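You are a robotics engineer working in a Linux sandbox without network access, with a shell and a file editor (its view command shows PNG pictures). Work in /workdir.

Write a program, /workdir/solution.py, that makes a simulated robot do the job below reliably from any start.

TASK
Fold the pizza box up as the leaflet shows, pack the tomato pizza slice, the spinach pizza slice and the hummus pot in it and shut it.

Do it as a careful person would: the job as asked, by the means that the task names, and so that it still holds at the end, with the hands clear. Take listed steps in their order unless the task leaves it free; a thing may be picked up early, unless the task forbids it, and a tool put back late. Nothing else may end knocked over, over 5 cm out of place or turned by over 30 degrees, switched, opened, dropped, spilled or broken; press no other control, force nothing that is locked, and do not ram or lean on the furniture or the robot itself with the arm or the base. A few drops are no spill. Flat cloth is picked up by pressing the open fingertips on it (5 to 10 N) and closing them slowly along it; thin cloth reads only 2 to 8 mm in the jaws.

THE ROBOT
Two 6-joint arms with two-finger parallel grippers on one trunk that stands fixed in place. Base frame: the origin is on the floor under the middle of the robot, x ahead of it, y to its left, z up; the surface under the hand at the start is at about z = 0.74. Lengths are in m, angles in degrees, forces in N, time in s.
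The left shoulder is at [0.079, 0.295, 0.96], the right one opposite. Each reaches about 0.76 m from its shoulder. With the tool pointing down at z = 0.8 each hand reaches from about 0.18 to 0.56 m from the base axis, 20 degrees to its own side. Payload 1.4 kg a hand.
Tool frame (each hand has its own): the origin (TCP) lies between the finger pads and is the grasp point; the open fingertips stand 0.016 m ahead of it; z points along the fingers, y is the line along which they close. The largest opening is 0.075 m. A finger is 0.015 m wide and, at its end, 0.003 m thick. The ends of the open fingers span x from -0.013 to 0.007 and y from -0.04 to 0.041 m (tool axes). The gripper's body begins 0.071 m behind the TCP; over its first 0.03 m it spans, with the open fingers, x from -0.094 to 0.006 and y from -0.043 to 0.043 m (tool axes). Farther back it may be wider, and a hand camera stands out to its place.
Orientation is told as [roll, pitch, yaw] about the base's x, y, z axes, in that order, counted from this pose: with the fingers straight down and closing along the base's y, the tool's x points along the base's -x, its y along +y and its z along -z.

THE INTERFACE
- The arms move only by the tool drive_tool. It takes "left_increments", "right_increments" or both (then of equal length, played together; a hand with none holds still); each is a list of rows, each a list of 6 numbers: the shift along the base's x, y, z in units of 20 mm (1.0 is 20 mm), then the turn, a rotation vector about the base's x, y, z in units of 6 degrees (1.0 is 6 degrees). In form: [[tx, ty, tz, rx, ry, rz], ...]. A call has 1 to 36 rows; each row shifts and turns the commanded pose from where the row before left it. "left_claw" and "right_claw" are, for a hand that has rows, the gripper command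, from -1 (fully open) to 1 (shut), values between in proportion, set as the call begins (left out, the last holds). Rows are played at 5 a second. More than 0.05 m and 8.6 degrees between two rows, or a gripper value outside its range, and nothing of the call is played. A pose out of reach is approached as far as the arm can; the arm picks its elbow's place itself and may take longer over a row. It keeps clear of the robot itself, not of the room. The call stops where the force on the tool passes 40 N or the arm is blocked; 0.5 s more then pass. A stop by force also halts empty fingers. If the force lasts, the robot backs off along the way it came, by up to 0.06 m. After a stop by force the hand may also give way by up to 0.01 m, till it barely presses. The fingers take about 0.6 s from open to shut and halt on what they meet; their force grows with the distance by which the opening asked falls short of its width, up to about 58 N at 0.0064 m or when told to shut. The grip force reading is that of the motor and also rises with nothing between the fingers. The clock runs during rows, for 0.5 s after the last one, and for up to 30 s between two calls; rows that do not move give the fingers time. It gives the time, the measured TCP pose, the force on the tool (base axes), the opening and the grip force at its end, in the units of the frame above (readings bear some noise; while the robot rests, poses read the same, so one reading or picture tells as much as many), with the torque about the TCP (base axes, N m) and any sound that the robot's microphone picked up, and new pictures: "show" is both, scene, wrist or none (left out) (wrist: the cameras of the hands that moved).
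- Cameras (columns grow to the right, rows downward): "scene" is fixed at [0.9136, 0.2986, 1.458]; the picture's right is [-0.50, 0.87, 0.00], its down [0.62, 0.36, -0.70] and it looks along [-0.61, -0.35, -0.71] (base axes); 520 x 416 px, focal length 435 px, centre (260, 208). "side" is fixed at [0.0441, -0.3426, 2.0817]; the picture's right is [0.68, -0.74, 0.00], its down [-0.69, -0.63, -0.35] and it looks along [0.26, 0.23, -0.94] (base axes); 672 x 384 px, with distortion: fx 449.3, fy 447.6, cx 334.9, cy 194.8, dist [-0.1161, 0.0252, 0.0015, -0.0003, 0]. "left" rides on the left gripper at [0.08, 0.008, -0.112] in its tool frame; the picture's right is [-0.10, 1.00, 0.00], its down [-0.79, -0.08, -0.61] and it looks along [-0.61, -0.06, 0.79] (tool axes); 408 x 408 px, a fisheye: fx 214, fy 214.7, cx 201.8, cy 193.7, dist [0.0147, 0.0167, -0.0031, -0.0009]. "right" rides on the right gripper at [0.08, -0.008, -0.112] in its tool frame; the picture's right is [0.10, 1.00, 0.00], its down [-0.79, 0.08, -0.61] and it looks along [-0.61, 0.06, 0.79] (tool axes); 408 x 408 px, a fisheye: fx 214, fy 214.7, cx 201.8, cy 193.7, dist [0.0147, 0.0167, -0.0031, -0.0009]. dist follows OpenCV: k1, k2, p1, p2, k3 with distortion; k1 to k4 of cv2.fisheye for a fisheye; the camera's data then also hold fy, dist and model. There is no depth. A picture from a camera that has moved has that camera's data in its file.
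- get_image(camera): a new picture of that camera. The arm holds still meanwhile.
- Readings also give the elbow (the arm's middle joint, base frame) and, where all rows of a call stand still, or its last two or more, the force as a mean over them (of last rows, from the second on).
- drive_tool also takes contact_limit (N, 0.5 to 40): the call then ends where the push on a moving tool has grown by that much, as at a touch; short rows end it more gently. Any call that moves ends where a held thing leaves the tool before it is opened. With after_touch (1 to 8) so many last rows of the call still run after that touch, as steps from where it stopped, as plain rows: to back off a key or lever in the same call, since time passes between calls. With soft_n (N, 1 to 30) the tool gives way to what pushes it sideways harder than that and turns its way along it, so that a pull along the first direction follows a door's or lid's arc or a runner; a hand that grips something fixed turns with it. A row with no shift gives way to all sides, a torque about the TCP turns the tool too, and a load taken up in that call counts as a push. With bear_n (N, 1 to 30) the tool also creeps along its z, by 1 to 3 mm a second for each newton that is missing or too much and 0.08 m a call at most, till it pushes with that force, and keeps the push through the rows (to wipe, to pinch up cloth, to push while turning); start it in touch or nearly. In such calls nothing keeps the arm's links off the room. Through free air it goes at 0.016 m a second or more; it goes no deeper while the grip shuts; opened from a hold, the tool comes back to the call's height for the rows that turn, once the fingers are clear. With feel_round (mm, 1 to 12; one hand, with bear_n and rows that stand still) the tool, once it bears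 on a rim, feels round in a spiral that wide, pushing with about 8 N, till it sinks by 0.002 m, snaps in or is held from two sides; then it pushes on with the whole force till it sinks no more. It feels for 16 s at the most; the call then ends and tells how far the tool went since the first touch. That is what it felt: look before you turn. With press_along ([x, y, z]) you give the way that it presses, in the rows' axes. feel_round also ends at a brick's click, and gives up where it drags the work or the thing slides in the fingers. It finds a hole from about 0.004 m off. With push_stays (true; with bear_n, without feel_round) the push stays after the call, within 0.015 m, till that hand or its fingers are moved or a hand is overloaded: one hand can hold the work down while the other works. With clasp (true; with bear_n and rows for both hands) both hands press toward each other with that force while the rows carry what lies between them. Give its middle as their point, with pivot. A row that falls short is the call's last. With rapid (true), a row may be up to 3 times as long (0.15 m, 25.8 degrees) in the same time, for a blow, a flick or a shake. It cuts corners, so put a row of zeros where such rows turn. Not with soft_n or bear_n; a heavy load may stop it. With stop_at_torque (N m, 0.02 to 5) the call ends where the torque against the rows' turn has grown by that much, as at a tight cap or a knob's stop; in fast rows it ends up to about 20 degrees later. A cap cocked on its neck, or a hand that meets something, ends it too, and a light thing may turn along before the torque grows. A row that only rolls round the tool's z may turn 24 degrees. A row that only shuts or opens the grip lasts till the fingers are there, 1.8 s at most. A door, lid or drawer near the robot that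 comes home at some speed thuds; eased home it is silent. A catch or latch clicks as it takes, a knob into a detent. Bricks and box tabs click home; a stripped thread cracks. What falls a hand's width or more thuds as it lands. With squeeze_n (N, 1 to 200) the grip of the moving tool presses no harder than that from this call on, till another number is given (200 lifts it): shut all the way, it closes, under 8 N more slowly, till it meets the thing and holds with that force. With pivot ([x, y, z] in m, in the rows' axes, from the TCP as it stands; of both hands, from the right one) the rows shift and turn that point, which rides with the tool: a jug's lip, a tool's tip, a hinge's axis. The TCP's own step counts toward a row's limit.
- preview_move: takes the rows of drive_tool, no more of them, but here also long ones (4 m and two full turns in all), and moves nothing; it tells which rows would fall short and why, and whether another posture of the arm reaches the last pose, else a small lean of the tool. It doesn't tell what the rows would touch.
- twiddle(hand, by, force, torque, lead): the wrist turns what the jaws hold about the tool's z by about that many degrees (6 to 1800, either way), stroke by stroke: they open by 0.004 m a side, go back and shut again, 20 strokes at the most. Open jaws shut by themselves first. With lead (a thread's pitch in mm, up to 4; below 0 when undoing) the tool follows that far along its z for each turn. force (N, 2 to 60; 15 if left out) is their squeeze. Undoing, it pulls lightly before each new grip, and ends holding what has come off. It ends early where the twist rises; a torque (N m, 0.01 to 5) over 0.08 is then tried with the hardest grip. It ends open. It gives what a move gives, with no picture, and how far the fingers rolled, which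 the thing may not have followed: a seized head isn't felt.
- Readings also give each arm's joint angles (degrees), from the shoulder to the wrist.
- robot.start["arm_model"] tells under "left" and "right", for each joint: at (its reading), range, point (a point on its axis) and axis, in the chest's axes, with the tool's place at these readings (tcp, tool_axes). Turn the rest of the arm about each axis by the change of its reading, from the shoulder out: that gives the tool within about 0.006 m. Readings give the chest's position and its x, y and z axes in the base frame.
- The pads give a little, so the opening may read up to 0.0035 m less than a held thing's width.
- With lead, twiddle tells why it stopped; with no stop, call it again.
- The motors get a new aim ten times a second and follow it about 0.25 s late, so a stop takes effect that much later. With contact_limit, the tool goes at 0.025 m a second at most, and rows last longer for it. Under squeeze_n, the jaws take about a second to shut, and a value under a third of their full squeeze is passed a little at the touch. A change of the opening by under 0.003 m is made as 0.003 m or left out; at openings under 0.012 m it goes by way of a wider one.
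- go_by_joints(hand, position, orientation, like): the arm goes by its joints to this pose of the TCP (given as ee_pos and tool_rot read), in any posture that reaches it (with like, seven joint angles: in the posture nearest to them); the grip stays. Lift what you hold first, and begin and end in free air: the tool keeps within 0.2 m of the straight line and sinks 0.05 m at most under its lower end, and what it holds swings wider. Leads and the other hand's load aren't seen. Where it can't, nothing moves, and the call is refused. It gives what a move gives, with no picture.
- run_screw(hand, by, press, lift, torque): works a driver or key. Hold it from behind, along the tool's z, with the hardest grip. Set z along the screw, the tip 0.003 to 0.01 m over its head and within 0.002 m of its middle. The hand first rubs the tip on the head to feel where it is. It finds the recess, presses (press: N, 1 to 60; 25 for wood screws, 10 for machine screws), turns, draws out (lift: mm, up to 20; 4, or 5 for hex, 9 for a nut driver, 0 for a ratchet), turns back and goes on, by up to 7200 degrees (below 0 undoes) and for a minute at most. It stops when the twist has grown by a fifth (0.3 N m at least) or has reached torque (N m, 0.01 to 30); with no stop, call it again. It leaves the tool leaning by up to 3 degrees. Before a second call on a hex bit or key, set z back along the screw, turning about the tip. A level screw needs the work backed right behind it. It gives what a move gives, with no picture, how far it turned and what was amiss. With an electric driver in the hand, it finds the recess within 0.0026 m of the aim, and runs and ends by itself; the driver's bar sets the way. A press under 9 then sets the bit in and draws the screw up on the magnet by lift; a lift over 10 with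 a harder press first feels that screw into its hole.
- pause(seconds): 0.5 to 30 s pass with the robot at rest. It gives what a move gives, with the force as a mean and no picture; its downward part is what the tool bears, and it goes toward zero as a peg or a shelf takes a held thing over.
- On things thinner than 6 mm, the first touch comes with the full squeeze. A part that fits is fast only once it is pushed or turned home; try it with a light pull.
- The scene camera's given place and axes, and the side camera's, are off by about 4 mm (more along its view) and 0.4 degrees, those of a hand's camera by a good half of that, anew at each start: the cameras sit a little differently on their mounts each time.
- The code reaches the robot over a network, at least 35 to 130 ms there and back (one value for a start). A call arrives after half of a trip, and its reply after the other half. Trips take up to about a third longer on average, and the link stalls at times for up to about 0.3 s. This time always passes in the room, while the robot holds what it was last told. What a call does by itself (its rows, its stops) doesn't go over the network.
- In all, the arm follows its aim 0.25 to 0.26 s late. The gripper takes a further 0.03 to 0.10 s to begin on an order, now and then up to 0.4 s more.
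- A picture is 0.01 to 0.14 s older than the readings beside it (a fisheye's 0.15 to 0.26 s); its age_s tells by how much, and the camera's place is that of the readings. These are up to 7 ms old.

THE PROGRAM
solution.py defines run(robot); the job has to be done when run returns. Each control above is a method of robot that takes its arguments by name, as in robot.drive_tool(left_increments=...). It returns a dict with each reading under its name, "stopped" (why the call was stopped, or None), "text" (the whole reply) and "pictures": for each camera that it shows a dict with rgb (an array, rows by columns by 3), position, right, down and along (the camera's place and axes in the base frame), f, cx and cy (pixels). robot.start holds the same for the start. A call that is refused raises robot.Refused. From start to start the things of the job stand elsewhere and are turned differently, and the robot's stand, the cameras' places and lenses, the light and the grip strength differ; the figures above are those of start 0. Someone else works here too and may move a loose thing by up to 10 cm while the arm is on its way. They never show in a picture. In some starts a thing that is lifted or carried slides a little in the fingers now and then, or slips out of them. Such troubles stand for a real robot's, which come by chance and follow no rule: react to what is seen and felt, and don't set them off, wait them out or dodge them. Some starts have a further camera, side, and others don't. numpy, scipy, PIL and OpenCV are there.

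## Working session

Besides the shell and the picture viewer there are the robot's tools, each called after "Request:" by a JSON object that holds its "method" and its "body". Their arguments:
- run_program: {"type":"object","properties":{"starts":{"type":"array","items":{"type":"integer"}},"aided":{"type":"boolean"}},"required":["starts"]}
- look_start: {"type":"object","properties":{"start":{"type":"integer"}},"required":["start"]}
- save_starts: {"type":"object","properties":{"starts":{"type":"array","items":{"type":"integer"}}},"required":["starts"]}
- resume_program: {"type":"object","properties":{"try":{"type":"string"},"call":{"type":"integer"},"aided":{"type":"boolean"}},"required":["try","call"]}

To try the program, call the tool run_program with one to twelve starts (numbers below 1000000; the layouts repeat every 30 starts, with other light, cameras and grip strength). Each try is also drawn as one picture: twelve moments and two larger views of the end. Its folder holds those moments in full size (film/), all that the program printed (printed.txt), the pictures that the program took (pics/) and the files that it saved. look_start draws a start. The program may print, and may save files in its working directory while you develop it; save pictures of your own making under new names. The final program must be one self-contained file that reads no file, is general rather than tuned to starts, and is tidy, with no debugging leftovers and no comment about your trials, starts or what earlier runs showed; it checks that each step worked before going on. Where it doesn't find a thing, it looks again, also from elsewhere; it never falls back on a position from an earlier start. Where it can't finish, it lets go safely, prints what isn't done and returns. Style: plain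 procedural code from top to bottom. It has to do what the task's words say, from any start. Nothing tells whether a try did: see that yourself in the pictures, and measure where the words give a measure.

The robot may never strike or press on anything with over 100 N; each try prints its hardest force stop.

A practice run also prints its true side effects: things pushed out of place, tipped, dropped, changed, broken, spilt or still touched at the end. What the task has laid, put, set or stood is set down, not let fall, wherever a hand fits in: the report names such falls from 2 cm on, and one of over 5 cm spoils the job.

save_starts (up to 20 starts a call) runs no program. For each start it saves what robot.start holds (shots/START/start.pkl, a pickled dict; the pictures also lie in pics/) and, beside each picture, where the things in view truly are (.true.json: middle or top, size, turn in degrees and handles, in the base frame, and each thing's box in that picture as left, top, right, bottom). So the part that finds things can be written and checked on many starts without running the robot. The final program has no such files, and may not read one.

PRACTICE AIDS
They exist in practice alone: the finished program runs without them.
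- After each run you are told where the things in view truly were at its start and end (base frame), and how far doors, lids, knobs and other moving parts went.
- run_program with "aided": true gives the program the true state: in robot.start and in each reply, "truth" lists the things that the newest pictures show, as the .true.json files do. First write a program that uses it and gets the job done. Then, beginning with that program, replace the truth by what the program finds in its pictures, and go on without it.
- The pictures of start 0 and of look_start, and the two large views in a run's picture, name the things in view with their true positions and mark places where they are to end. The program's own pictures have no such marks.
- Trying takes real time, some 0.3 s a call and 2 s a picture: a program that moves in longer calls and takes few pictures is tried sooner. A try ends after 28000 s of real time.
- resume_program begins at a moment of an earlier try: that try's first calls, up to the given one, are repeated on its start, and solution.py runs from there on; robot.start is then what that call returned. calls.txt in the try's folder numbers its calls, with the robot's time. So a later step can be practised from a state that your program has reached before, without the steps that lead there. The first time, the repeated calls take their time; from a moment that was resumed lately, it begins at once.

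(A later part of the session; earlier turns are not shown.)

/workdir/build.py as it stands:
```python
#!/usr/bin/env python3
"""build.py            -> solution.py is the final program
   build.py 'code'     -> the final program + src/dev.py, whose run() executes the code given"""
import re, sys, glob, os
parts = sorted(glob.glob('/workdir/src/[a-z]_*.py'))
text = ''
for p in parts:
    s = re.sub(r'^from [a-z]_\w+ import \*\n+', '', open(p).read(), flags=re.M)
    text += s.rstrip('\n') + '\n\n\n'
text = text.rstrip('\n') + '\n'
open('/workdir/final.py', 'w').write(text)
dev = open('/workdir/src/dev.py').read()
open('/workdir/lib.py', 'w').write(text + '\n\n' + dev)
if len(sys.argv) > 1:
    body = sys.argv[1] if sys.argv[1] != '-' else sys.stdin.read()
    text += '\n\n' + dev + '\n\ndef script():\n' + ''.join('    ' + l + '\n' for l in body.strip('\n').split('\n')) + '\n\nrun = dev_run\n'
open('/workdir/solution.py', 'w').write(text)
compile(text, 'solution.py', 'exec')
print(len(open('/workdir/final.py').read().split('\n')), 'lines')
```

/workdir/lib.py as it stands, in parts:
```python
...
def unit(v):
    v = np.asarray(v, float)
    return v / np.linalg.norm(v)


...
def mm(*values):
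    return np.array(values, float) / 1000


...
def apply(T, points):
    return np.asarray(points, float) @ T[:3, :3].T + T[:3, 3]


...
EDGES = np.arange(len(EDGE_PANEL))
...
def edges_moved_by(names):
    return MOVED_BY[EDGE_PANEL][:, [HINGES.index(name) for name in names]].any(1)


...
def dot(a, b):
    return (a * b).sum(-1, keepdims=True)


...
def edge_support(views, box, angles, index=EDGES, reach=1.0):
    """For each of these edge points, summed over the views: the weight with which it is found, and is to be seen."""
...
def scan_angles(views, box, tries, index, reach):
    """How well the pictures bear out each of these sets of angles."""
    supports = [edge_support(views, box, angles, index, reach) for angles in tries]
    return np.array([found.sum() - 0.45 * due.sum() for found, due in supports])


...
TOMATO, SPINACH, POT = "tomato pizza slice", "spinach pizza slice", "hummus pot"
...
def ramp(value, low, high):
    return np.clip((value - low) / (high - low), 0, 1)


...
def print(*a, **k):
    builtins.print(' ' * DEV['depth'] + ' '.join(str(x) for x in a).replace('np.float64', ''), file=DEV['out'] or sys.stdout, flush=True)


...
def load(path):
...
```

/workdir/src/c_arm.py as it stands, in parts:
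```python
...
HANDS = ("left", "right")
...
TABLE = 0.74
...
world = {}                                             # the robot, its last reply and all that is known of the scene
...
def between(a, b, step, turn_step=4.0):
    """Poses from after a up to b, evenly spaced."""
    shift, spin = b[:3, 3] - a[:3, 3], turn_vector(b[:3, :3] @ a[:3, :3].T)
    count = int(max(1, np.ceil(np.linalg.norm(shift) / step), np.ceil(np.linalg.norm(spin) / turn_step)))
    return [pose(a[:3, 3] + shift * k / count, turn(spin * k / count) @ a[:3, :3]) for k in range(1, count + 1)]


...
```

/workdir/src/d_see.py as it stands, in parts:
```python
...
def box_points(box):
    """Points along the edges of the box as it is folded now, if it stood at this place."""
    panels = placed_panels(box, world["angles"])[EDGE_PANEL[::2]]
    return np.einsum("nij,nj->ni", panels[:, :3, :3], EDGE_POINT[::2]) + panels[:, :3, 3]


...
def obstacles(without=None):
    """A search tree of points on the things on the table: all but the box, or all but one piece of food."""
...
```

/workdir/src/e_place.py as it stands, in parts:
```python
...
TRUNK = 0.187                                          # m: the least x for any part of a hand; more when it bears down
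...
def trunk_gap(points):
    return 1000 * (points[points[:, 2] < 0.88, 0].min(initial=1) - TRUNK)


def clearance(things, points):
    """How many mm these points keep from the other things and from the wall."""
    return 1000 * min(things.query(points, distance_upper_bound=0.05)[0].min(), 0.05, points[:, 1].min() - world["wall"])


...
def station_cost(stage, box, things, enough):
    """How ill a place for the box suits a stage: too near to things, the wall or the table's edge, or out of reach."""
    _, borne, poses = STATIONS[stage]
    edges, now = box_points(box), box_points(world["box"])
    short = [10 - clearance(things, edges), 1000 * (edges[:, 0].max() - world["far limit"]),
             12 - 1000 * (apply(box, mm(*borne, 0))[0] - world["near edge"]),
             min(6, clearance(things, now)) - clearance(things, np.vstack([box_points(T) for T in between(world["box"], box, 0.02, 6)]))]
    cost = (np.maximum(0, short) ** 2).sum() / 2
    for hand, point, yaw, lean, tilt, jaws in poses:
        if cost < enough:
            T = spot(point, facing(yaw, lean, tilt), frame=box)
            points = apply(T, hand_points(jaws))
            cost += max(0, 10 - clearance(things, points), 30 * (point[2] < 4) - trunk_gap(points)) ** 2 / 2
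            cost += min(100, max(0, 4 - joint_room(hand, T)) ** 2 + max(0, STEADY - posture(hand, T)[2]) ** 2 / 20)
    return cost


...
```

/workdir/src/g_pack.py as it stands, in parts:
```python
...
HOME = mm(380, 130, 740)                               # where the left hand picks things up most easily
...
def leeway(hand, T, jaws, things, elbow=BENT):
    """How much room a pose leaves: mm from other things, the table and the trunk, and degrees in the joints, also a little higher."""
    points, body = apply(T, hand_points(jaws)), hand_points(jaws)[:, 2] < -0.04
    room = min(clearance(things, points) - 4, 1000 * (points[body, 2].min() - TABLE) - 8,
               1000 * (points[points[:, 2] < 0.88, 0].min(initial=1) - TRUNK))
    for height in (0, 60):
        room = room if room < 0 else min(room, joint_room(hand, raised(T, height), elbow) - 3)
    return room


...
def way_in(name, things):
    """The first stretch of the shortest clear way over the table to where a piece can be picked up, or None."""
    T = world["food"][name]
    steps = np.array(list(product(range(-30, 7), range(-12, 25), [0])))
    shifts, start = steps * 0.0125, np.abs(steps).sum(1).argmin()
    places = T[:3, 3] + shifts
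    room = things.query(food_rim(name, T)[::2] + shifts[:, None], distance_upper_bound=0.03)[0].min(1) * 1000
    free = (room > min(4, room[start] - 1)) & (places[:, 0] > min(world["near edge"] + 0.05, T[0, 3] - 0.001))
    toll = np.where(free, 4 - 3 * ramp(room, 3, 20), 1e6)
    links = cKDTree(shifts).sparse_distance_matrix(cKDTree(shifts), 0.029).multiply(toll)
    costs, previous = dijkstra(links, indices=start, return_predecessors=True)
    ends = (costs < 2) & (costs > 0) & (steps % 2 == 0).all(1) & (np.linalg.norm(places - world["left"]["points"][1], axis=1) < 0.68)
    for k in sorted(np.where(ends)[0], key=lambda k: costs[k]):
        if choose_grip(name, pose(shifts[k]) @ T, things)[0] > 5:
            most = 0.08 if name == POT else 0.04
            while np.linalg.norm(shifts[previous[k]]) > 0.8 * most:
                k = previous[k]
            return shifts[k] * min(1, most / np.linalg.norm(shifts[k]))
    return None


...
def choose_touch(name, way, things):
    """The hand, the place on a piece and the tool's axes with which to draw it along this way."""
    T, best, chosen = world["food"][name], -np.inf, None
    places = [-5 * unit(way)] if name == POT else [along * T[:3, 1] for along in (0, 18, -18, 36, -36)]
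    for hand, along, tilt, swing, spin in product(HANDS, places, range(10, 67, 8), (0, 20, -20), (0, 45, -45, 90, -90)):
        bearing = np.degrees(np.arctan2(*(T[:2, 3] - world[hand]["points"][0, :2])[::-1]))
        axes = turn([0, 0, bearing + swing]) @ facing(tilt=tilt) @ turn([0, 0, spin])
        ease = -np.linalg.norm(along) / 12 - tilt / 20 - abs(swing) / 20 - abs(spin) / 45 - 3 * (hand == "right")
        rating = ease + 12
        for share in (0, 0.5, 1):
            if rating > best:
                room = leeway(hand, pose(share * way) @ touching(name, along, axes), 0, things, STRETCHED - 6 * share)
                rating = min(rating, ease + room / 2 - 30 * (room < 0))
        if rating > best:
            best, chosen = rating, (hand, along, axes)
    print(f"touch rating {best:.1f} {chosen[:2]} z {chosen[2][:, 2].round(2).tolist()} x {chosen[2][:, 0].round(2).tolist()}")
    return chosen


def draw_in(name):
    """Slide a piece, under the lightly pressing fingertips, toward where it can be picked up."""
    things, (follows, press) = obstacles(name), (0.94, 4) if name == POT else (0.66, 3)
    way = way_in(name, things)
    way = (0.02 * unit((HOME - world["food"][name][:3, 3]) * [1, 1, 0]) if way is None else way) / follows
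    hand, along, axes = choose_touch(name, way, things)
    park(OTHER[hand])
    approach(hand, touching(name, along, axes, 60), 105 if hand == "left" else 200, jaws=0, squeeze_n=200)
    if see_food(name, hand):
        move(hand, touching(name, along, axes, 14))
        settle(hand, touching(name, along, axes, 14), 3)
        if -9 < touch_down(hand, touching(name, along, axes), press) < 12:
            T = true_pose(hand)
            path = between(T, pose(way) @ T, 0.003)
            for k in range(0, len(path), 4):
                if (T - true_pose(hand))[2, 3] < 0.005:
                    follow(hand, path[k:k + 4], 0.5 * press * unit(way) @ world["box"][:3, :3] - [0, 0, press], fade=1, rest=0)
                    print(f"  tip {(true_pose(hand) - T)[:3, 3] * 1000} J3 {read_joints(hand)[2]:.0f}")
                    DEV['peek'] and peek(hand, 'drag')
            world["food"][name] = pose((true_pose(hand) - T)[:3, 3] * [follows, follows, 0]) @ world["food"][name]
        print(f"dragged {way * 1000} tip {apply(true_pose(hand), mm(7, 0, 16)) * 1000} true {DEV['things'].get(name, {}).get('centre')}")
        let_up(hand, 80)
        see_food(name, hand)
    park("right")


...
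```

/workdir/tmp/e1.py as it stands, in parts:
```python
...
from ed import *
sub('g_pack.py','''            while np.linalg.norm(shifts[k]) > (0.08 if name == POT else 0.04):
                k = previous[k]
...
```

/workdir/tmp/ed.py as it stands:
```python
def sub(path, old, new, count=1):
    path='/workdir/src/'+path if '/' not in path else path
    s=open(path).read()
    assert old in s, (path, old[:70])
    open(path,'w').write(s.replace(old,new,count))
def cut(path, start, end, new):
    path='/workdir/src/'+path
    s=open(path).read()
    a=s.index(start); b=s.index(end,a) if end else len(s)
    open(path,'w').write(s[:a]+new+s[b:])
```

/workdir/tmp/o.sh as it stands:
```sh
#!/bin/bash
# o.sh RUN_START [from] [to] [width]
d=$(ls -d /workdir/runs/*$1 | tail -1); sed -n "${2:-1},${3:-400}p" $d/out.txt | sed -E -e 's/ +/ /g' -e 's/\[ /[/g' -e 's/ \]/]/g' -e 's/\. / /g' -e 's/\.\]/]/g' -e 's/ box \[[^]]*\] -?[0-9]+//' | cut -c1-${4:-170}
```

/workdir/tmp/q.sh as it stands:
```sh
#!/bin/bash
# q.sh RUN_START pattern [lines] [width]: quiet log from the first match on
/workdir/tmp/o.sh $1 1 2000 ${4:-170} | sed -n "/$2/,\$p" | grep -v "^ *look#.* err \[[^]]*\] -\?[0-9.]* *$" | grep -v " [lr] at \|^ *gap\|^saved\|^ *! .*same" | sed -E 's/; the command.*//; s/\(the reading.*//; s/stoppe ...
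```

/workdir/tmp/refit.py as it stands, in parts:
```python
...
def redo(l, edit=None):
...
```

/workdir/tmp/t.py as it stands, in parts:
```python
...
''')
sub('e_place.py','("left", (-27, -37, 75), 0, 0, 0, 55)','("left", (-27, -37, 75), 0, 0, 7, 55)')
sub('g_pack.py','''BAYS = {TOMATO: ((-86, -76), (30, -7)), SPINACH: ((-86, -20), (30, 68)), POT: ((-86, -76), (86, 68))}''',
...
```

```bash
cd /workdir; sed -n '/^def scan_angles/,/^def [a-z_]*(/p' src/b_track.py | head -20; cat tmp/refit.py; tmp/q.sh 112_start18 "pack_next" 24 150
```

```text
def scan_angles(views, box, tries, index, reach):
    """How well the pictures bear out each of these sets of angles."""
    supports = [edge_support(views, box, angles, index, reach) for angles in tries]
    return np.array([found.sum() - 0.45 * due.sum() for found, due in supports])


def seen_at(view, image, points):
"""refit.py RUN k ... : redo logged looks with the present code"""
import sys; sys.path.insert(0,'/workdir'); sys.path.insert(0,'/workdir/tmp')
from lib import *
import lib, show
def redo(l, edit=None):
    p=l['prior']; world.update(box=p['box'],angles=dict(p['angles']),doubts=dict(p['doubts']),play=dict(p['play']),cameras=p['cameras'])
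    if edit: edit()
    n=len(l['views']); views=[fat(v) for v in l['given'][:n]]
    t=time.time(); box,angles,share=lib.fit_state(views,world['box'],l['kw'].get('shift',.002))
    E=inverse(l['true_box'])@box
    off={abbr(k):f"{angles[k]:.0f}/{v:.0f}" for k,v in l['true_angles'].items() if abs(angles[k]-v)>3 and k not in('top','inner')}
    print(f"{share:.2f} err {(E[:2,3]*1000).round(0)} {heading(E):.1f} {off} {time.time()-t:.1f}s")
    return views,box,angles
if __name__=='__main__':
    ims=[]
    for a in sys.argv[1:]:
        if '_' in a: L=pickle.load(open(f'/workdir/runs/{a}/log.pkl','rb')); continue
        views,box,angles=redo(L[int(a)]); ims+=[show.draw(v,box,angles) for v in views]
    show.sheet(ims)
> pack_next 
 station pack 0.370 -0.038 6 cost 0, here 4
 > carry_box 
 look#59 right 0.92err [1 6] 0.8 {lid: 0} 
 > fetch tomato pizza slice
 grip 20.4 [354.6 225.9] 66 35
 > pick tomato pizza slice 35
 rise -0.6
 rise -0.2
 touch 2.3 after 1
 > put tomato pizza slice 35
 in hand [-9.3 5] 0.4 was -7.8 to [-27 -37]
 touch 4.5 after 1
 look#62 left 0.79err [1 1] -0.1 {back: 34} 
 t [-19.9 -35.4] 89
 touch 5.8 after 1
 touch 5.2 after 1
 look#64 left 0.79err [1 2] -0.5 {back: 32} OFF {nbe: 88/84, back: 36/32}
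 t [-28.8 -31.5] 90
> pack_next 
 > fetch hummus pot
 grip -0.5 [644.8 118.5] -60 31
 > draw_in hummus pot
 touch rating 8.5 ('left', array([5., -0., -0])) z [0.64, -0.2, -0.74] x [-0.71, 0.22, -0.67]
```

```bash
cd /workdir; tmp/o.sh 112_start18 1 2000 170 | sed -n '/pack_next/,$p' | head -32; python3 - <<'EOF'
import pickle,numpy as np
np.set_printoptions(suppress=True,precision=1,linewidth=200)
L=pickle.load(open('runs/112_start18/log.pkl','rb'))
for i in range(59,66):
    t=L[i]['things']['tomato pizza slice']; print(i,L[i]['call'],t['centre'],t['yaw'],t['tilt'])
EOF
cat runs/112_start18/printed.txt | head; ls runs/112_start18
```

```text
> pack_next 
 station pack 0.370 -0.038 6 cost 0, here 4
 > carry_box 
 look#59 right 0.92 corr [2 -1 0] err [1 6] 0.8 {lid: 0} 
 look#60 right,scene,side 0.90 corr [1 -2 -1] err [2 -0] 0.1 
 > fetch tomato pizza slice
 grip 20.4 [354.6 225.9] 66 35
 > pick tomato pizza slice 35
 rise -0.6
 rise -0.2
 touch 2.3 after 1
 (box [373 -43] 5) high 2.3 off [-7.8 -1.7] l at [2 280.7 2.6] F [0 0 -1.5] w 66.3/0 
 shut l at [1.3 280.9 3.3] F [0 0 0] w 43.1/2 
 > put tomato pizza slice 35
 look#61 left 0.66 corr [-2 1 2] err [2 1] 0.2 
 in hand [-9.3 5] 0.4 was -7.8 to [-27 -37]
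 touch 4.5 after 1
 set 4.5 l at [-15.2 -39.8 9.7] F [0 0 -1.5] w 40.0/5 
 look#62 left 0.79 corr [-0 0 4] err [1 1] -0.1 {back: 34} 
 t [-19.9 -35.4] 89
 look#63 left 0.68 corr [-1 -0 -2] err [1 2] -0.1 
 touch 5.8 after 1
 (box [372 -47] 6) shut l at [-14.5 -39.2 11.6] F [0 0 0] w 40.3/5 
 touch 5.2 after 1
 set 5.2 l at [-20.9 -38.8 10.5] F [0 0 -1.5] w 40.3/5 
 look#64 left 0.79 corr [0 1 3] err [1 2] -0.5 {back: 32} OFF {nbe: 88/84, back: 36/32}
 t [-28.8 -31.5] 90
saved 08_pack_next at call 722 t 1309.5
> pack_next 
 > fetch hummus pot
 grip -0.5 [644.8 118.5] -60 31
 > draw_in hummus pot
59 649 [0.352, 0.223, 0.748] 156.0 0
60 658 [0.352, 0.223, 0.748] 156.0 0
61 672 [0.355, -0.084, 0.81] 94.0 1
62 690 [0.357, -0.088, 0.751] 95.0 0
63 692 [0.357, -0.088, 0.751] 95.0 0
64 722 [0.349, -0.089, 0.751] 97.0 0
65 751 [0.349, -0.089, 0.751] 97.0 0
01_survey.pkl
02_raise_near_side.pkl
03_raise_far_side.pkl
04_fold_ears.pkl
05_fold_front.pkl
06_raise_lid_parts.pkl
07_stand_back.pkl
08_pack_next.pkl
09_pack_next.pkl
10_pack_next.pkl
11_pack_next.pkl
12_pack_next.pkl
13_shut_lid.pkl
calls.txt
drive.pkl
film
film.png
food.pkl
log.pkl
out.txt
pics
printed.txt
solution.py
```

```bash
cd /workdir; tmp/q.sh 112_start18 "fetch hummus" 120 130 | grep -v "  tip\|rise\|touch [0-9-]" | cut -c1-130 | head -70; sed -n '673,690p' runs/112_start18/calls.txt | cut -c1-150
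```

```text
 > fetch hummus pot
 grip -0.5 [644.8 118.5] -60 31
 > draw_in hummus pot
 touch rating 8.5 ('left', array([5., -0., -0])) z [0.64, -0.2, -0.74] x [-0.71, 0.22, -0.67]
 tip [-11.2 -1.9 1.6] J3 75
 tip [-22.9 -1.5 1.4] J3 79
 tip [-28.1 -1.6 1.4] J3 81
 dragged [-26.6 0 0] tip [618.3 122.7 764.3] true [0.613, 0.119, 0.75]
 grip 12.2 [616.6 124] -15 31
 > pick hummus pot 31
 > put hummus pot 31
 in hand [4 0.2] 0.76 was -1.9 to [54 -4]
 look#66 left 0.78err [0 -2] -0.2 OFF {back: 37/32}
 t [-30 -32.2] 90
 h [61.4 -3.7] 15
 look#67 left 0.75err [3 -3] -0.3 OFF {fbe: 88/84}
 look#68 left 0.78err [1 -2] 0.2 OFF {nbe: 89/84, back: 37/32, fbe: 89/84}
 t [-27.2 -31] 89
 h [55.2 -2.1] 14
> pack_next 
 > fetch spinach pizza slice
 grip -111.0 [750.9 156.6] -20 0
 > draw_in spinach pizza slice
 touch rating 0.8 ('left', array([-33.8, 12.3, -0])) z [0.76, 0.11, -0.64] x [-0.64, -0.09, -0.77]
 tip [-12.7 -2.5 1.6] J3 52
 tip [-23.7 -1.8 1.5] J3 59
 tip [-41.2 1.1 -11.3] J3 65
 dragged [-60.6 0 0] tip [684.1 175.5 745.2] true [0.751, 0.155, 0.748]
 grip -111.0 [756.6 162.8] -23 0
 > draw_in spinach pizza slice
 touch rating 1.0 ('left', array([0., -0., 0])) z [0.66, -0.4, -0.64] x [0.52, 0.86, -0.0]
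 tip [-10.4 -5.2 1.8] J3 57
 tip [-22 -8.2 1.6] J3 63
 tip [-33.2 -11.2 1.3] J3 68
 tip [-44.2 -13 1.4] J3 73
 tip [-56 -17 1.1] J3 78
 tip [-58.1 -15.9 1.4] J3 79
 dragged [-58.8 -14.7 0] tip [701 154.3 757.6] true [0.727, 0.152, 0.747]
 grip -111.0 [729.8 160.7] -20 0
 > draw_in spinach pizza slice
 touch rating 2.3 ('left', array([-16.9, 6.2, -0])) z [0.76, 0.11, -0.64] x [-0.64, -0.09, -0.77]
 tip [-13.7 -1.8 1.4] J3 58
 tip [-25.5 -1.2 1.2] J3 64
 tip [-39.8 0.9 -3.9] J3 70
 tip [-54.3 3.6 -11.8] J3 76
 dragged [-60.6 0 0] tip [657.3 174.5 742.8] true [0.727, 0.152, 0.748]
 grip -0.3 [731.4 158.5] -23 35
 > draw_in spinach pizza slice
 touch rating 6.2 ('left', array([0., -0., 0])) z [0.76, 0.11, -0.64] x [-0.35, -0.76, -0.54]
 tip [-11.2 -10 2.7] J3 59
 tip [-21.5 -15.2 2.8] J3 63
 tip [-32 -21.6 0.6] J3 68
 tip [-50.1 -25.8 -10.5] J3 72
 dragged [-54.2 -27.1 0] tip [679.8 135.1 743.4] true [0.724, 0.152, 0.748]
 grip -111.0 [729.1 161.8] -22 0
 > draw_in spinach pizza slice
 touch rating 2.3 ('left', array([-16.7, 6.7, -0])) z [0.76, 0.11, -0.64] x [-0.64, -0.09, -0.77]
 tip [-12.3 -1.6 2] J3 59
 tip [-25.9 -0.8 2.1] J3 66
 tip [-36.6 -0.5 1.7] J3 71
 tip [-54.1 2.7 -11.1] J3 76
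 dragged [-60.6 0 0] tip [656 172.9 742.7] true [0.724, 0.153, 0.748]
 grip -111.0 [729.1 159.6] -23 0
 > draw_in spinach pizza slice
 touch rating 7.0 ('left', array([0., -0., 0])) z [0.76, 0.11, -0.64] x [-0.35, -0.76, -0.54]
 tip [-12.7 -10.7 2] J3 61
 tip [-23.6 -16.4 1.8] J3 66
 tip [-33.6 -21.2 -0.3] J3 70
 tip [-49.9 -24.2 -11.1] J3 74
 dragged [-54.2 -27.1 0] tip [675 137.2 743.4] true [0.721, 0.153, 0.748]
673 1236.3 s drive_tool
674 1237.5 s drive_tool
675 1238.6 s drive_tool
676 1240.0 s drive_tool
677 1241.2 s drive_tool
678 1242.4 s drive_tool
679 1244.2 s drive_tool
680 1245.3 s drive_tool
681 1246.5 s drive_tool
682 1247.7 s drive_tool
683 1248.9 s drive_tool
684 1250.1 s drive_tool
685 1251.9 s drive_tool
686 1253.7 s drive_tool
687 1255.5 s drive_tool
688 1258.0 s drive_tool
689 1260.8 s drive_tool
690 1260.9 s get_image
```

```bash
cd /workdir; tmp/o.sh 112_start18 1 2000 150 | sed -n '/fetch spinach/,$p' | grep -v "  tip\|rise\|touch [0-9-]\|touch rating\|> draw_in" | tail -n +12 | cut -c1-140 | head -70
```

```text
 tip [-56 -17 1.1] J3 78
 tip [-58.1 -15.9 1.4] J3 79
 dragged [-58.8 -14.7 0] tip [701 154.3 757.6] true [0.727, 0.152, 0.747]
 grip -111.0 [729.8 160.7] -20 0
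 tip [-13.7 -1.8 1.4] J3 58
 tip [-25.5 -1.2 1.2] J3 64
 tip [-39.8 0.9 -3.9] J3 70
 tip [-54.3 3.6 -11.8] J3 76
 dragged [-60.6 0 0] tip [657.3 174.5 742.8] true [0.727, 0.152, 0.748]
 grip -0.3 [731.4 158.5] -23 35
 tip [-11.2 -10 2.7] J3 59
 tip [-21.5 -15.2 2.8] J3 63
 tip [-32 -21.6 0.6] J3 68
 tip [-50.1 -25.8 -10.5] J3 72
 dragged [-54.2 -27.1 0] tip [679.8 135.1 743.4] true [0.724, 0.152, 0.748]
 grip -111.0 [729.1 161.8] -22 0
 tip [-12.3 -1.6 2] J3 59
 tip [-25.9 -0.8 2.1] J3 66
 tip [-36.6 -0.5 1.7] J3 71
 tip [-54.1 2.7 -11.1] J3 76
 dragged [-60.6 0 0] tip [656 172.9 742.7] true [0.724, 0.153, 0.748]
 grip -111.0 [729.1 159.6] -23 0
 tip [-12.7 -10.7 2] J3 61
 tip [-23.6 -16.4 1.8] J3 66
 tip [-33.6 -21.2 -0.3] J3 70
 tip [-49.9 -24.2 -11.1] J3 74
 dragged [-54.2 -27.1 0] tip [675 137.2 743.4] true [0.721, 0.153, 0.748]
 grip -0.4 [726.3 163.7] -23 35
 tip [-11.6 -9.8 2.1] J3 63
 tip [-22.3 -15.5 1.8] J3 68
 tip [-34.7 -21.2 -2.6] J3 72
 tip [-49.2 -22.3 -10.9] J3 76
 dragged [-54.2 -27.1 0] tip [671.5 137.6 743.5] true [0.719, 0.154, 0.748]
 grip -111.0 [722.6 163.6] -24 0
 tip [-12 -9.6 1.1] J3 65
 tip [-22.8 -14.8 1.2] J3 70
 tip [-33.7 -20.9 -2.5] J3 73
 tip [-49.6 -22.4 -11.6] J3 77
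 dragged [-54.2 -27.1 0] tip [669.6 137.1 743.5] true [0.717, 0.154, 0.748]
 grip -0.6 [722.4 162.8] -24 35
 tip [-12 -10.1 2.4] J3 65
 tip [-22.4 -16.1 2.3] J3 69
 tip [-34 -20.9 -0.9] J3 74
 tip [-49.7 -23.6 -10.5] J3 78
 dragged [-54.2 -27.1 0] tip [669.2 137.5 743.5] true [0.714, 0.154, 0.748]
 grip -111.0 [720.1 162.9] -25 0
 tip [-12.4 -10.4 2.3] J3 67
 tip [-22.7 -15.4 2.1] J3 71
 tip [-33.9 -22.2 -1.1] J3 74
 tip [-49.9 -22.9 -10.5] J3 78
 dragged [-54.2 -27.1 0] tip [665.6 138.1 743.5] true [0.711, 0.154, 0.748]
 grip -0.1 [714.2 162.3] -25 28
 tip [-12.7 -12.5 1.5] J3 59
 tip [-22.7 -19.6 1.2] J3 64
 tip [-33.8 -26.7 -3.6] J3 67
 tip [-47.2 -26.9 -11.2] J3 71
 dragged [-50.4 -33.6 0] tip [681.1 128.7 743.9] true [0.709, 0.154, 0.748]
 grip -111.0 [713.2 164.6] -25 0
 tip [-14.7 -14.4 1.5] J3 61
 tip [-22.9 -21.1 -0.2] J3 64
 tip [-39.6 -24.9 -11.2] J3 68
 dragged [-50.4 -33.6 0] tip [684.9 129.3 744.1] true [0.707, 0.155, 0.748]
 food#46 spinac 1.96 err [-0 2] 0
 look#69 left 0.79 corr [0 1 1] err [-0 -4] 0.1 OFF {nbe: 91/84, lid: -6/-1, back: 38/32, fbe: 89/84}
 t [-30 -30.4] 89
 h [54.6 -1.5] 14
saved 10_pack_next at call 952 t 1753.4
> pack_next 
 > fetch tomato pizza slice
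 grip 0.4 [346.2 -87] 7 14
```

```bash
cd /workdir; tmp/o.sh 112_start18 1 2000 150 | sed -n '/saved 10_pack/,$p' | grep -v "  tip\|^ *tip\|rise\|touch rating\|> draw_in" | cut -c1-140 | head -48; python3 tmp/plan.py '104_start*' 2>&1 | cut -c1-170 | head -14
```

```text
saved 10_pack_next at call 952 t 1753.4
> pack_next 
 > fetch tomato pizza slice
 grip 0.4 [346.2 -87] 7 14
 > pick tomato pizza slice 14
 food#49 tomato 0.82 err [14 4] -178
 food#50 tomato 0.78 err [16 5] -179
 touch 5.1 after 1
 food#51 tomato 0.64 err [13 4] 179
 high 5.1 off [-1.7 -0.6] l at [-9.5 -30 3.9] F [0 0 -1.5] w 66.0/0 
 shut l at [-9.3 -31 5.1] F [0 0 0] w 41.8/18 
 > put tomato pizza slice 14
 look#70 left 0.74 corr [-1 -1 5] err [2 -5] 0.1 OFF {nbe: 91/84, back: 37/32, fbe: 90/84}
 in hand [7.4 5.4] 0.47 was -1.7 to [-27 -37]
 set 16.2 l at [-23.2 -38.2 20.1] F [0 0 0] w 39.4/6 
 set 19.3 l at [-26.8 -36.5 23.2] F [0 0 0] w 39.4/6 
 set 20.8 l at [-31.8 -36.6 24.7] F [0 0 0] w 39.4/6 
 set 21.4 l at [-36.5 -37.5 25.3] F [0 0 0] w 39.4/7 
 set 20.0 l at [-41.5 -38.6 23.9] F [0 0 0] w 39.4/6 
 set 16.8 l at [-12 -32.5 21.9] F [0 0 0] w 39.4/6 
 food#52 tomato 1.66 err [1 -0] 1
 look#71 left 0.78 corr [1 1 1] err [0 -5] 0.2 OFF {nbe: 91/84, lid: -6/-1, back: 38/32, fbe: 89/84}
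 t [-33.6 -32.4] 91
 h [54.7 -1.9] 14
saved 11_pack_next at call 1014 t 1858.6
> pack_next 
 station pack 0.370 -0.038 6 cost 0, here 3
 > carry_box 
 look#72 right 0.74 corr [-1 0 2] err [0 -4] 0.3 OFF {nbe: 91/84, lid: -6/-1, back: 42/32, fbe: 90/84}
 look#73 right,scene,side 0.85 corr [-0 2 2] err [1 -0] -0.3 OFF {nbe: 90/84, lid: -7/-1, back: 37/32, fbe: 89/84}
 > fetch spinach pizza slice
 grip -111.0 [706.5 156.7] -24 0
 touch -1.1 after 2
 dragged [-50.4 -33.6 0] tip [695.4 135.2 746.1] true [0.709, 0.162, 0.747]
 grip -111.0 [711.6 170.9] -23 0
 touch -4.5 after 2
 dragged [-50.4 -33.6 0] tip [686.4 138.6 741.7] true [0.708, 0.162, 0.748]
 grip -111.0 [710.1 170.6] -22 0
 touch -1.0 after 1
 dragged [-50.4 -33.6 0] tip [678.6 140 744.7] true [0.707, 0.163, 0.748]
 grip -111.0 [711.9 174.3] -23 0
 touch -1.3 after 1
 dragged [-50.4 -33.6 0] tip [677.5 139.5 744.9] true [0.705, 0.163, 0.748]
 grip -111.0 [710 175.1] -24 0
 touch -1.1 after 1
 dragged [-50.4 -33.6 0] tip [676.4 139.2 744.6] true [0.703, 0.164, 0.748]
 grip -111.0 [709.1 174.8] -24 0
 touch -1.6 after 1
104_start13 box [400 -25] | t[542  28] l[0 25]r10.7 ok10/35 | h[659  14] l[-75  25]r-1.5 ok8/31 | s[689 -90] r[-33 -22]r-2.6 r[-22  33]r0.9 l[-25 -25]r2.5 l[-25 -25]r-1.4
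104_start19 box [410 -12] | t[398  47] ok2/0 | s[504  88] ok5/21 | h[641  55] l[-50  25]r6.9 ok8/31  43s
104_start20 box [370 -38] | t[374 175] ok22/7 | s[526 127] ok18/14 | h[605 208] ok4/31  1s
104_start21 box [370 -38] | t[308 148] ok0/7 | s[453 134] ok5/0 | h[577 214] ok7/23  1s
104_start22 box [380 -38] | t[318 296] ok11/14 | s[536 259] ok3/7 | h[691 194] l[-50   0]r8.5 ok8/31  12s
104_start23 box [360 -62] | t[377  85] ok16/14 | s[563  84] l[-36 -18]r9.7 l[-36  18]r11.1 ok2/7 | h[715 191] l[-62 -38]r-3.1 l[-62 -38]r-2.7 ok3/31  51s
104_start24 box [420 -38] | t[410  99] ok4/14 | s[600 103] r[ 0 -25]r1.6 ok16/35 | h[750 119] l[-75 -12]r-4.8 l[-75 -25]r-0.5 ok8/31  42s
104_start25 box [380 -50] | t[338 105] ok18/7 | s[477  75] l[0 25]r10.0 ok10/7 | h[622  37] l[-25  25]r9.5 ok12/31  9s
104_start26 box [370 -38] | t[306 154] ok19/7 | s[510  65] ok19/21 | h[605 150] ok14/31  1s
104_start27 box [350 -62] | t[323 164] ok3/7 | s[347  78] ok2/14 | h[519 148] ok19/23  2s
104_start28 box [370 -38] | t[326 188] ok19/7 | s[571 100] l[-36 -18]r10.7 ok7/21 | h[711 122] l[-75   0]r6.7 l[-25   0]r9.5 ok12/31  30s
104_start29 box [370 -38] | h[371 117] ok17/23 | t[379 236] l[-25 -25]r7.5 ok10/0 | s[567 116] l[-40   0]r10.7 ok4/7  3s
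```

```bash
cd /workdir; cat > tmp/drags.py <<'EOF'
import re,glob,sys,numpy as np
num=lambda s:[float(x) for x in re.findall(r'-?\d+\.?\d*',s)]
for pat in sys.argv[1:]:
  for p in sorted(glob.glob(f'/workdir/runs/{pat}/out.txt')):
    L=open(p).read().split('\n'); out=[]
    for i,l in enumerate(L):
        if '> draw_in' in l and 'slice' in l:
            try:
                before=num(L[i-1].split('[')[1].split(']')[0]); head=L[i-1].split(']')[1].split()[0]
                r=L[i+1]; z=num(r.split(' z ')[1].split(' x ')[0]); x=num(r.split(' x ')[1])
                j=next(k for k in range(i,i+30) if 'dragged' in L[k]); way=num(L[j].split('[')[1].split(']')[0])
                k=next(k for k in range(j,j+8) if L[k].strip().startswith('grip')); after=num(L[k].split('[')[1].split(']')[0])
            except Exception as e: continue
            w=np.array(way[:2]); d=np.subtract(after,before); y=np.cross(z,x)
            out.append(f"{r.split('(')[1][1]} tilt{np.degrees(np.arccos(-z[2])):.0f} yz{y[2]:.1f} push{(np.dot(z[:2],w)/np.linalg.norm(w)/np.linalg.norm(z[:2])):.1f} {np.dot(d,w)/np.dot(w,w):.2f}")
    if out: print(p.split('/')[-2],' | '.join(out[:7]))
EOF
python3 tmp/drags.py '112_start*' '10[0-9]_start*' '11[01]_start*'; tmp/o.sh 112_start18 1 3000 150 | sed -n '/saved 11_pack/,$p' | grep "grip\|dragged" | tail -n 12
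```

```text
112_start13 l tilt26 yz-0.0 push-0.5 1.20 | r tilt42 yz-0.7 push-0.3 1.20 | l tilt50 yz0.5 push0.3 0.17 | l tilt50 yz-0.8 push-1.0 0.63 | l tilt42 yz-0.7 push-1.0 0.93 | l tilt34 yz-0.4 push-0.9 0.91 | l tilt26 yz0.0 push-0.9 0.96
112_start18 l tilt50 yz0.0 push-1.0 -0.09 | l tilt50 yz0.8 push-0.7 0.44 | l tilt50 yz0.0 push-1.0 -0.03 | l tilt50 yz-0.5 push-0.9 0.01 | l tilt50 yz0.0 push-1.0 0.00 | l tilt50 yz-0.5 push-0.9 0.01 | l tilt50 yz-0.5 push-0.9 0.06
112_start23 l tilt26 yz-0.0 push-1.0 0.96
112_start24 r tilt42 yz0.7 push-0.6 -0.10 | r tilt42 yz0.7 push-0.6 -0.03 | r tilt50 yz-0.5 push-0.8 -0.04 | l tilt34 yz-0.0 push-0.7 1.08
112_start25 l tilt11 yz0.0 push-0.5 1.06
112_start29 l tilt26 yz0.3 push-0.6 0.85 | l tilt26 yz-0.0 push-0.9 0.96
 dragged [-50.4 -33.6 0] tip [678.6 140 744.7] true [0.707, 0.163, 0.748]
 grip -111.0 [711.9 174.3] -23 0
 dragged [-50.4 -33.6 0] tip [677.5 139.5 744.9] true [0.705, 0.163, 0.748]
 grip -111.0 [710 175.1] -24 0
 dragged [-50.4 -33.6 0] tip [676.4 139.2 744.6] true [0.703, 0.164, 0.748]
 grip -111.0 [709.1 174.8] -24 0
 dragged [-50.4 -33.6 0] tip [678.4 139.4 744.8] true [0.703, 0.165, 0.748]
 grip -2.1 [708.6 176.7] -26 35
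 dragged [-50.4 -33.6 0] tip [654 140.8 755.1] true [0.655, 0.136, 0.747]
 grip -2.2 [657.5 143.9] -26 35
 dragged [-37.9 -37.9 0] tip [605.2 115.6 751.4] true [0.624, 0.104, 0.747]
 grip 13.6 [626.1 110.4] -26 35
```

```bash
cd /workdir; python3 - <<'EOF'
import sys; sys.path.insert(0,'/workdir/tmp')
from ed import *
sub('g_pack.py','''[along * T[:3, 1] for along in (0, 18, -18, 36, -36)]''','''[along * T[:3, 1] for along in (0, 22, -22, 41, -41)]''')
sub('g_pack.py','''product(HANDS, places, range(10, 67, 8),''','''product(HANDS, places, (10, 18, 26, 31, 36, 41, 50, 58, 66),''')
sub('g_pack.py','''        rating = ease + 12
''','''        ease -= 12 * (name != POT) * ramp(tilt, 34, 48)     # tilted further, the pads no longer touch
        rating = ease + 12
''')
sub('g_pack.py','''    things, (follows, press) = obstacles(name), (0.94, 4) if name == POT else (0.66, 3)
    way = way_in(name, things)
    way = (0.02 * unit((HOME - world["food"][name][:3, 3]) * [1, 1, 0]) if way is None else way) / follows
''','''    things, follows, press = obstacles(name), 0.94, 4
    way = way_in(name, things)
    way = (0.02 * unit((HOME - world["food"][name][:3, 3]) * [1, 1, 0]) if way is None else way) / follows
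''')
sub('g_pack.py','''most = 0.08 if name == POT else 0.04''','''most = 0.08 if name == POT else 0.055''')
sub('g_pack.py','''               1000 * (points[points[:, 2] < 0.88, 0].min(initial=1) - TRUNK))''','''               trunk_gap(points))''')
sub('g_pack.py','''1000 * (points[body, 2].min() - TABLE) - 8,
               trunk_gap(points))''','''1000 * (points[body, 2].min() - TABLE) - 8, trunk_gap(points))''')
sub('e_place.py','''    short = [10 - clearance(things, edges), 1000 * (edges[:, 0].max() - world["far limit"]),
             12 - 1000 * (apply(box, mm(*borne, 0))[0] - world["near edge"]),
             min(6, clearance(things, now)) - clearance(things, np.vstack([box_points(T) for T in between(world["box"], box, 0.02, 6)]))]
''','''    way = np.vstack([box_points(T) for T in between(world["box"], box, 0.015, 5)])
    short = [3 * (10 - clearance(things, edges)), 4 * (min(6, clearance(things, now)) - clearance(things, way)),
             1000 * (edges[:, 0].max() - world["far limit"]), 12 - 1000 * (apply(box, mm(*borne, 0))[0] - world["near edge"])]
''')
sub('e_place.py','''cost += max(0, 10 - clearance(things, points), 30 *''','''cost += max(0, 2.5 * (10 - clearance(things, points)), 30 *''')
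EOF
./build.py; (python3 tmp/stn.py start,sides,ears,front,"near wing",lid,pack $(seq 0 2 29) > tmp/stn_a.txt &  python3 tmp/stn.py start,sides,ears,front,"near wing",lid,pack $(seq 1 2 29) > tmp/stn_b.txt; wait); cat tmp/stn_a.txt tmp/stn_b.txt | sort -n | sed -E 's/: [-0-9 ]+//g'
```

```text
2306 lines
0 e0.18 w-0.53 |st* 380 -135 -11 c33|si* 380 -135 4 c0|ea 380 -135 4 c0|fr* 360 -123 8 c0|ne* 370 -50 6 c0|li 370 -50 6 c0|pa 370 -50 6 c1
1 e0.24 w-0.58 |st* 380 -148 -17 c0|si* 380 -160 8 c0|ea* 370 -123 12 c0|fr* 360 -135 8 c0|ne* 380 -62 6 c0|li 380 -62 6 c0|pa* 360 -62 6 c0
2 e0.28 w-0.68 |st* 400 -135 17 c0|si 400 -135 17 c1|ea* 380 -173 16 c0|fr* 340 -148 0 c1|ne* 380 -50 6 c0|li 380 -50 6 c0|pa* 370 -38 6 c0
3 e0.19 w-0.58 |st* 380 -148 -5 c0|si 380 -148 -5 c0|ea* 380 -148 12 c0|fr* 370 -123 8 c0|ne* 380 -62 6 c0|li 380 -62 6 c0|pa* 360 -50 6 c0
4 e0.27 w-0.48 |st* 400 -135 22 c0|si* 380 -135 8 c0|ea 380 -135 8 c0|fr* 370 -110 8 c0|ne 370 -110 8 c0|li* 380 -38 6 c0|pa 380 -38 6 c3
5 e0.19 w-0.52 |st* 400 -135 21 c0|si* 380 -135 8 c0|ea 380 -135 8 c0|fr* 380 -110 8 c0|ne 380 -110 8 c0|li* 380 -50 6 c0|pa* 370 -38 6 c0
6 e0.32 w-0.62 |st* 430 -160 -18 c2|si* 400 -160 8 c0|ea 400 -160 8 c0|fr* 380 -148 -16 c15|ne* 400 -50 10 c0|li* 380 -50 10 c0|pa* 400 -38 -10 c4
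7 e0.28 w-0.68 |st* 390 -135 -20 c0|si* 380 -135 8 c0|ea* 380 -185 4 c0|fr* 340 -148 0 c0|ne* 380 -50 6 c0|li 380 -50 6 c0|pa* 370 -38 6 c0
8 e0.28 w-0.64 |st* 400 -135 20 c0|si* 380 -135 8 c0|ea* 370 -160 12 c0|fr* 360 -123 8 c0|ne* 380 -50 6 c0|li 380 -50 6 c0|pa* 370 -38 6 c0
9 e0.28 w-0.67 |st* 400 -148 -12 c0|si* 380 -148 8 c0|ea* 370 -185 12 c0|fr* 340 -160 -4 c5|ne* 380 -50 6 c0|li 380 -50 6 c0|pa* 370 -50 2 c1
10 e0.33 w-0.49 |st* 440 -148 5 c25|si* 410 -148 8 c0|ea* 390 -148 8 c0|fr* 390 -110 4 c0|ne* 390 -50 14 c0|li 390 -50 14 c0|pa* 410 -12 2 c1
11 e0.23 w-0.58 |st* 390 -148 9 c0|si 390 -148 9 c0|ea 390 -148 9 c0|fr* 370 -123 8 c0|ne* 380 -50 6 c0|li 380 -50 6 c0|pa* 370 -38 6 c0
12 e0.22 w-0.53 |st* 390 -135 -21 c0|si* 380 -135 8 c0|ea* 380 -148 8 c0|fr* 380 -110 8 c0|ne 380 -110 8 c0|li* 380 -38 6 c0|pa 380 -38 6 c2
13 e0.33 w-0.63 |st* 440 -223 9 c6|si* 410 -185 8 c0|ea 410 -185 8 c0|fr* 390 -110 4 c0|ne* 390 -50 14 c0|li 390 -50 14 c1|pa* 400 -38 22 c28
14 e0.22 w-0.58 |st* 400 -98 -39 c89|si* 380 -135 8 c0|ea* 380 -148 8 c0|fr* 380 -110 8 c0|ne 380 -110 8 c0|li* 380 -50 6 c0|pa* 370 -38 6 c0
15 e0.18 w-0.53 |st* 390 -135 15 c4|si 390 -135 15 c0|ea 390 -135 15 c0|fr* 380 -110 8 c0|ne 380 -110 8 c0|li* 380 -50 6 c0|pa* 370 -38 6 c0
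16 e0.23 w-0.58 |st* 380 -185 -8 c0|si* 380 -185 8 c0|ea* 410 -198 4 c0|fr* 330 -185 -8 c37|ne* 380 -75 2 c0|li* 350 -88 10 c0|pa* 360 -75 -6 c7
17 e0.23 w-0.58 |st 405 -165 9 c0|si 405 -165 9 c0|ea 405 -165 9 c1|fr* 370 -123 8 c0|ne* 380 -50 6 c0|li 380 -50 6 c0|pa 380 -50 6 c2
18 e0.28 w-0.57 |st* 400 -135 -12 c0|si* 380 -135 8 c0|ea 380 -135 8 c0|fr* 380 -110 8 c0|ne 380 -110 8 c0|li* 380 -50 6 c0|pa* 370 -38 6 c0
19 e0.33 w-0.63 |st* 450 -210 -0 c8|si* 410 -223 8 c0|ea 410 -223 8 c0|fr* 370 -198 -8 c374|ne* 420 -100 6 c0|li* 350 -125 18 c38|pa* 400 -100 -10 c268
20 e0.28 w-0.53 |st* 400 -135 7 c0|si 400 -135 7 c2|ea* 380 -148 8 c0|fr* 370 -123 8 c0|ne* 380 -50 6 c0|li 380 -50 6 c0|pa* 370 -38 6 c0
21 e0.18 w-0.58 |st* 380 -135 -14 c14|si* 380 -135 4 c0|ea* 380 -160 4 c0|fr* 370 -110 8 c0|ne 370 -110 8 c0|li* 380 -50 6 c0|pa* 370 -38 6 c0
22 e0.23 w-0.47 |st* 380 -123 -7 c0|si* 380 -123 8 c0|ea 380 -123 8 c1|fr 380 -123 8 c1|ne* 380 -50 6 c0|li* 380 -38 6 c0|pa 380 -38 6 c0
23 e0.27 w-0.62 |st* 390 -185 -23 c1|si* 380 -185 8 c0|ea 380 -185 8 c1|fr* 340 -173 4 c76|ne* 380 -62 6 c0|li 380 -62 6 c1|pa* 360 -62 2 c3
24 e0.33 w-0.64 |st* 440 -135 -27 c83|si* 410 -173 4 c0|ea 410 -173 4 c2|fr* 370 -160 -16 c19|ne* 410 -75 10 c0|li* 390 -50 10 c0|pa* 410 -38 14 c32
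25 e0.28 w-0.63 |st* 400 -160 -1 c0|si 400 -160 -1 c1|ea* 380 -185 8 c1|fr* 350 -160 -12 c3|ne* 380 -50 6 c0|li 380 -50 6 c0|pa 380 -50 6 c2
26 e0.23 w-0.59 |st* 390 -148 -24 c0|si* 380 -160 8 c0|ea* 370 -135 8 c0|fr* 370 -123 8 c0|ne* 380 -62 6 c0|li 380 -62 6 c1|pa* 360 -50 6 c0
27 e0.23 w-0.57 |st* 380 -160 -5 c0|si* 390 -173 12 c0|ea* 390 -160 8 c0|fr* 360 -160 -16 c27|ne* 380 -62 6 c0|li 380 -62 6 c1|pa* 350 -62 6 c1
28 e0.23 w-0.57 |st 387 -115 4 c0|si* 380 -135 8 c0|ea 380 -135 8 c0|fr* 380 -110 8 c0|ne 380 -110 8 c0|li* 380 -50 6 c0|pa* 370 -38 6 c0
29 e0.27 w-0.59 |st* 390 -135 -24 c0|si* 380 -135 8 c0|ea 380 -135 8 c0|fr* 350 -148 0 c2|ne* 380 -50 6 c0|li 380 -50 6 c0|pa* 370 -38 6 c0
```

```bash
cd /workdir; cat > tmp/t1.py <<'EOF'
import sys; sys.path.insert(0,'/workdir'); sys.path.insert(0,'/workdir/tmp')
from lib import *
import lib, refit
L=pickle.load(open('/workdir/runs/112_start19/log.pkl','rb'))
l=L[39]
views,box,angles=refit.redo(l)
print({k:round(v) for k,v in angles.items()}, l['prior']['doubts'])
index = EDGES[edges_moved_by(['front'])]
for f,t,i in ((0,0,11),(0,-2,13),(0,5,5),(3,0,11),(80,90,90),(angles['front'],angles['top'],angles['inner']),(38,11,11)):
    a=dict(angles,front=f,top=t,inner=i)
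    print(f,t,i,[(round(x.sum(),1)) for v in views for x in edge_support([v],box,a,index,1.5)], scan_angles(views,box,[a],index,1.5))
EOF
python3 tmp/t1.py
```

```text
0.79 err [-6.  2.] 1.8 {'front': '80/0'} 2.1s
{'front': 80, 'top': 84, 'inner': 96, 'back': 0, 'lid': 0, 'flap': 0, 'far side': 86, 'far front ear': 77, 'far back ear': 84, 'far wing': 0, 'near side': 89, 'near front ear': 83, 'near back ear': 86, 'near wing': 0} {'front': 20, 'top': 20, 'inner': 20}
0 0 11 [(47.0), (92.4), (28.2), (59.1)] [7.]
0 -2 13 [(47.0), (92.4), (27.8), (58.6)] [6.8]
0 5 5 [(47.1), (92.4), (28.8), (59.0)] [7.8]
3 0 11 [(48.4), (92.5), (29.0), (59.1)] [9.2]
80 90 90 [(25.3), (44.7), (60.7), (83.4)] [28.3]
79.87883573203987 83.93000433450038 96.2949030331132 [(25.4), (44.7), (62.0), (83.8)] [29.6]
38 11 11 [(4.3), (74.1), (32.7), (64.5)] [-25.4]
```

```bash
cd /workdir; sed -i "s/edges_moved_by(\['front'\])/edges_moved_by(['front','near front ear','far front ear'])/" tmp/t1.py; python3 tmp/t1.py; cat tmp/reg.py
```

```text
0.79 err [-6.  2.] 1.8 {'front': '80/0'} 2.2s
{'front': 80, 'top': 84, 'inner': 96, 'back': 0, 'lid': 0, 'flap': 0, 'far side': 86, 'far front ear': 77, 'far back ear': 84, 'far wing': 0, 'near side': 89, 'near front ear': 83, 'near back ear': 86, 'near wing': 0} {'front': 20, 'top': 20, 'inner': 20}
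0 0 11 [(76.5), (121.9), (63.0), (93.9)] [42.4]
0 -2 13 [(76.4), (121.9), (62.6), (93.4)] [42.1]
0 5 5 [(76.6), (121.9), (63.6), (93.8)] [43.1]
3 0 11 [(77.9), (121.9), (68.0), (98.1)] [46.8]
80 90 90 [(46.5), (65.9), (65.5), (88.2)] [42.7]
79.87883573203987 83.93000433450038 96.2949030331132 [(46.2), (65.5), (67.8), (89.6)] [44.2]
38 11 11 [(31.6), (101.4), (70.7), (102.5)] [10.5]
"""reg.py LIB 'RUNGLOB' out [all]: refit logged looks (those with doubts), save errors"""
import sys; sys.path.insert(0,'/workdir'); sys.path.insert(0,'/workdir/tmp')
import importlib, glob, pickle, numpy as np, time
lib=importlib.import_module(sys.argv[1]); world=lib.world
out=[]
for d in sorted(glob.glob('/workdir/runs/'+sys.argv[2])):
    try: L=pickle.load(open(d+'/log.pkl','rb')); S=pickle.load(open(d+'/01_survey.pkl','rb'))
    except Exception: continue
    world['near edge']=S['world']['near edge']
    for i,l in enumerate(L):
        p=l['prior']
        if not l['true_angles'] or not (p['doubts'] or len(sys.argv)>4 and i%4==0): continue
        world.update(box=p['box'],angles=dict(p['angles']),doubts=dict(p['doubts']),play=dict(p['play']),cameras=p['cameras'])
        cams=[]; views=[]
        for v in l['given']:
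            if v['camera'] in cams or (cams and cams[0] in('left','right') and v['camera'] not in('left','right') and 'shift' not in l['kw']): break
            cams.append(v['camera']); views.append(lib.fat(v))
        box,angles,share=lib.fit_state(views,world['box'],l['kw'].get('shift',.002))
        E=lib.inverse(l['true_box'])@box
        T=l['true_angles']; err={k:angles[k]-v for k,v in T.items() if k not in('top','inner')}
        err['bend']=angles['top']+angles['inner']-T.get('top',0)-T.get('inner',0)
        out.append(dict(run=d.split('/')[-1],i=i,share=share,err=err,doubts=list(p['doubts']),pos=E[:2,3]*1000,yaw=lib.heading(E),true=T))
pickle.dump(out,open('/workdir/tmp/'+sys.argv[3]+'.pkl','wb'))
```

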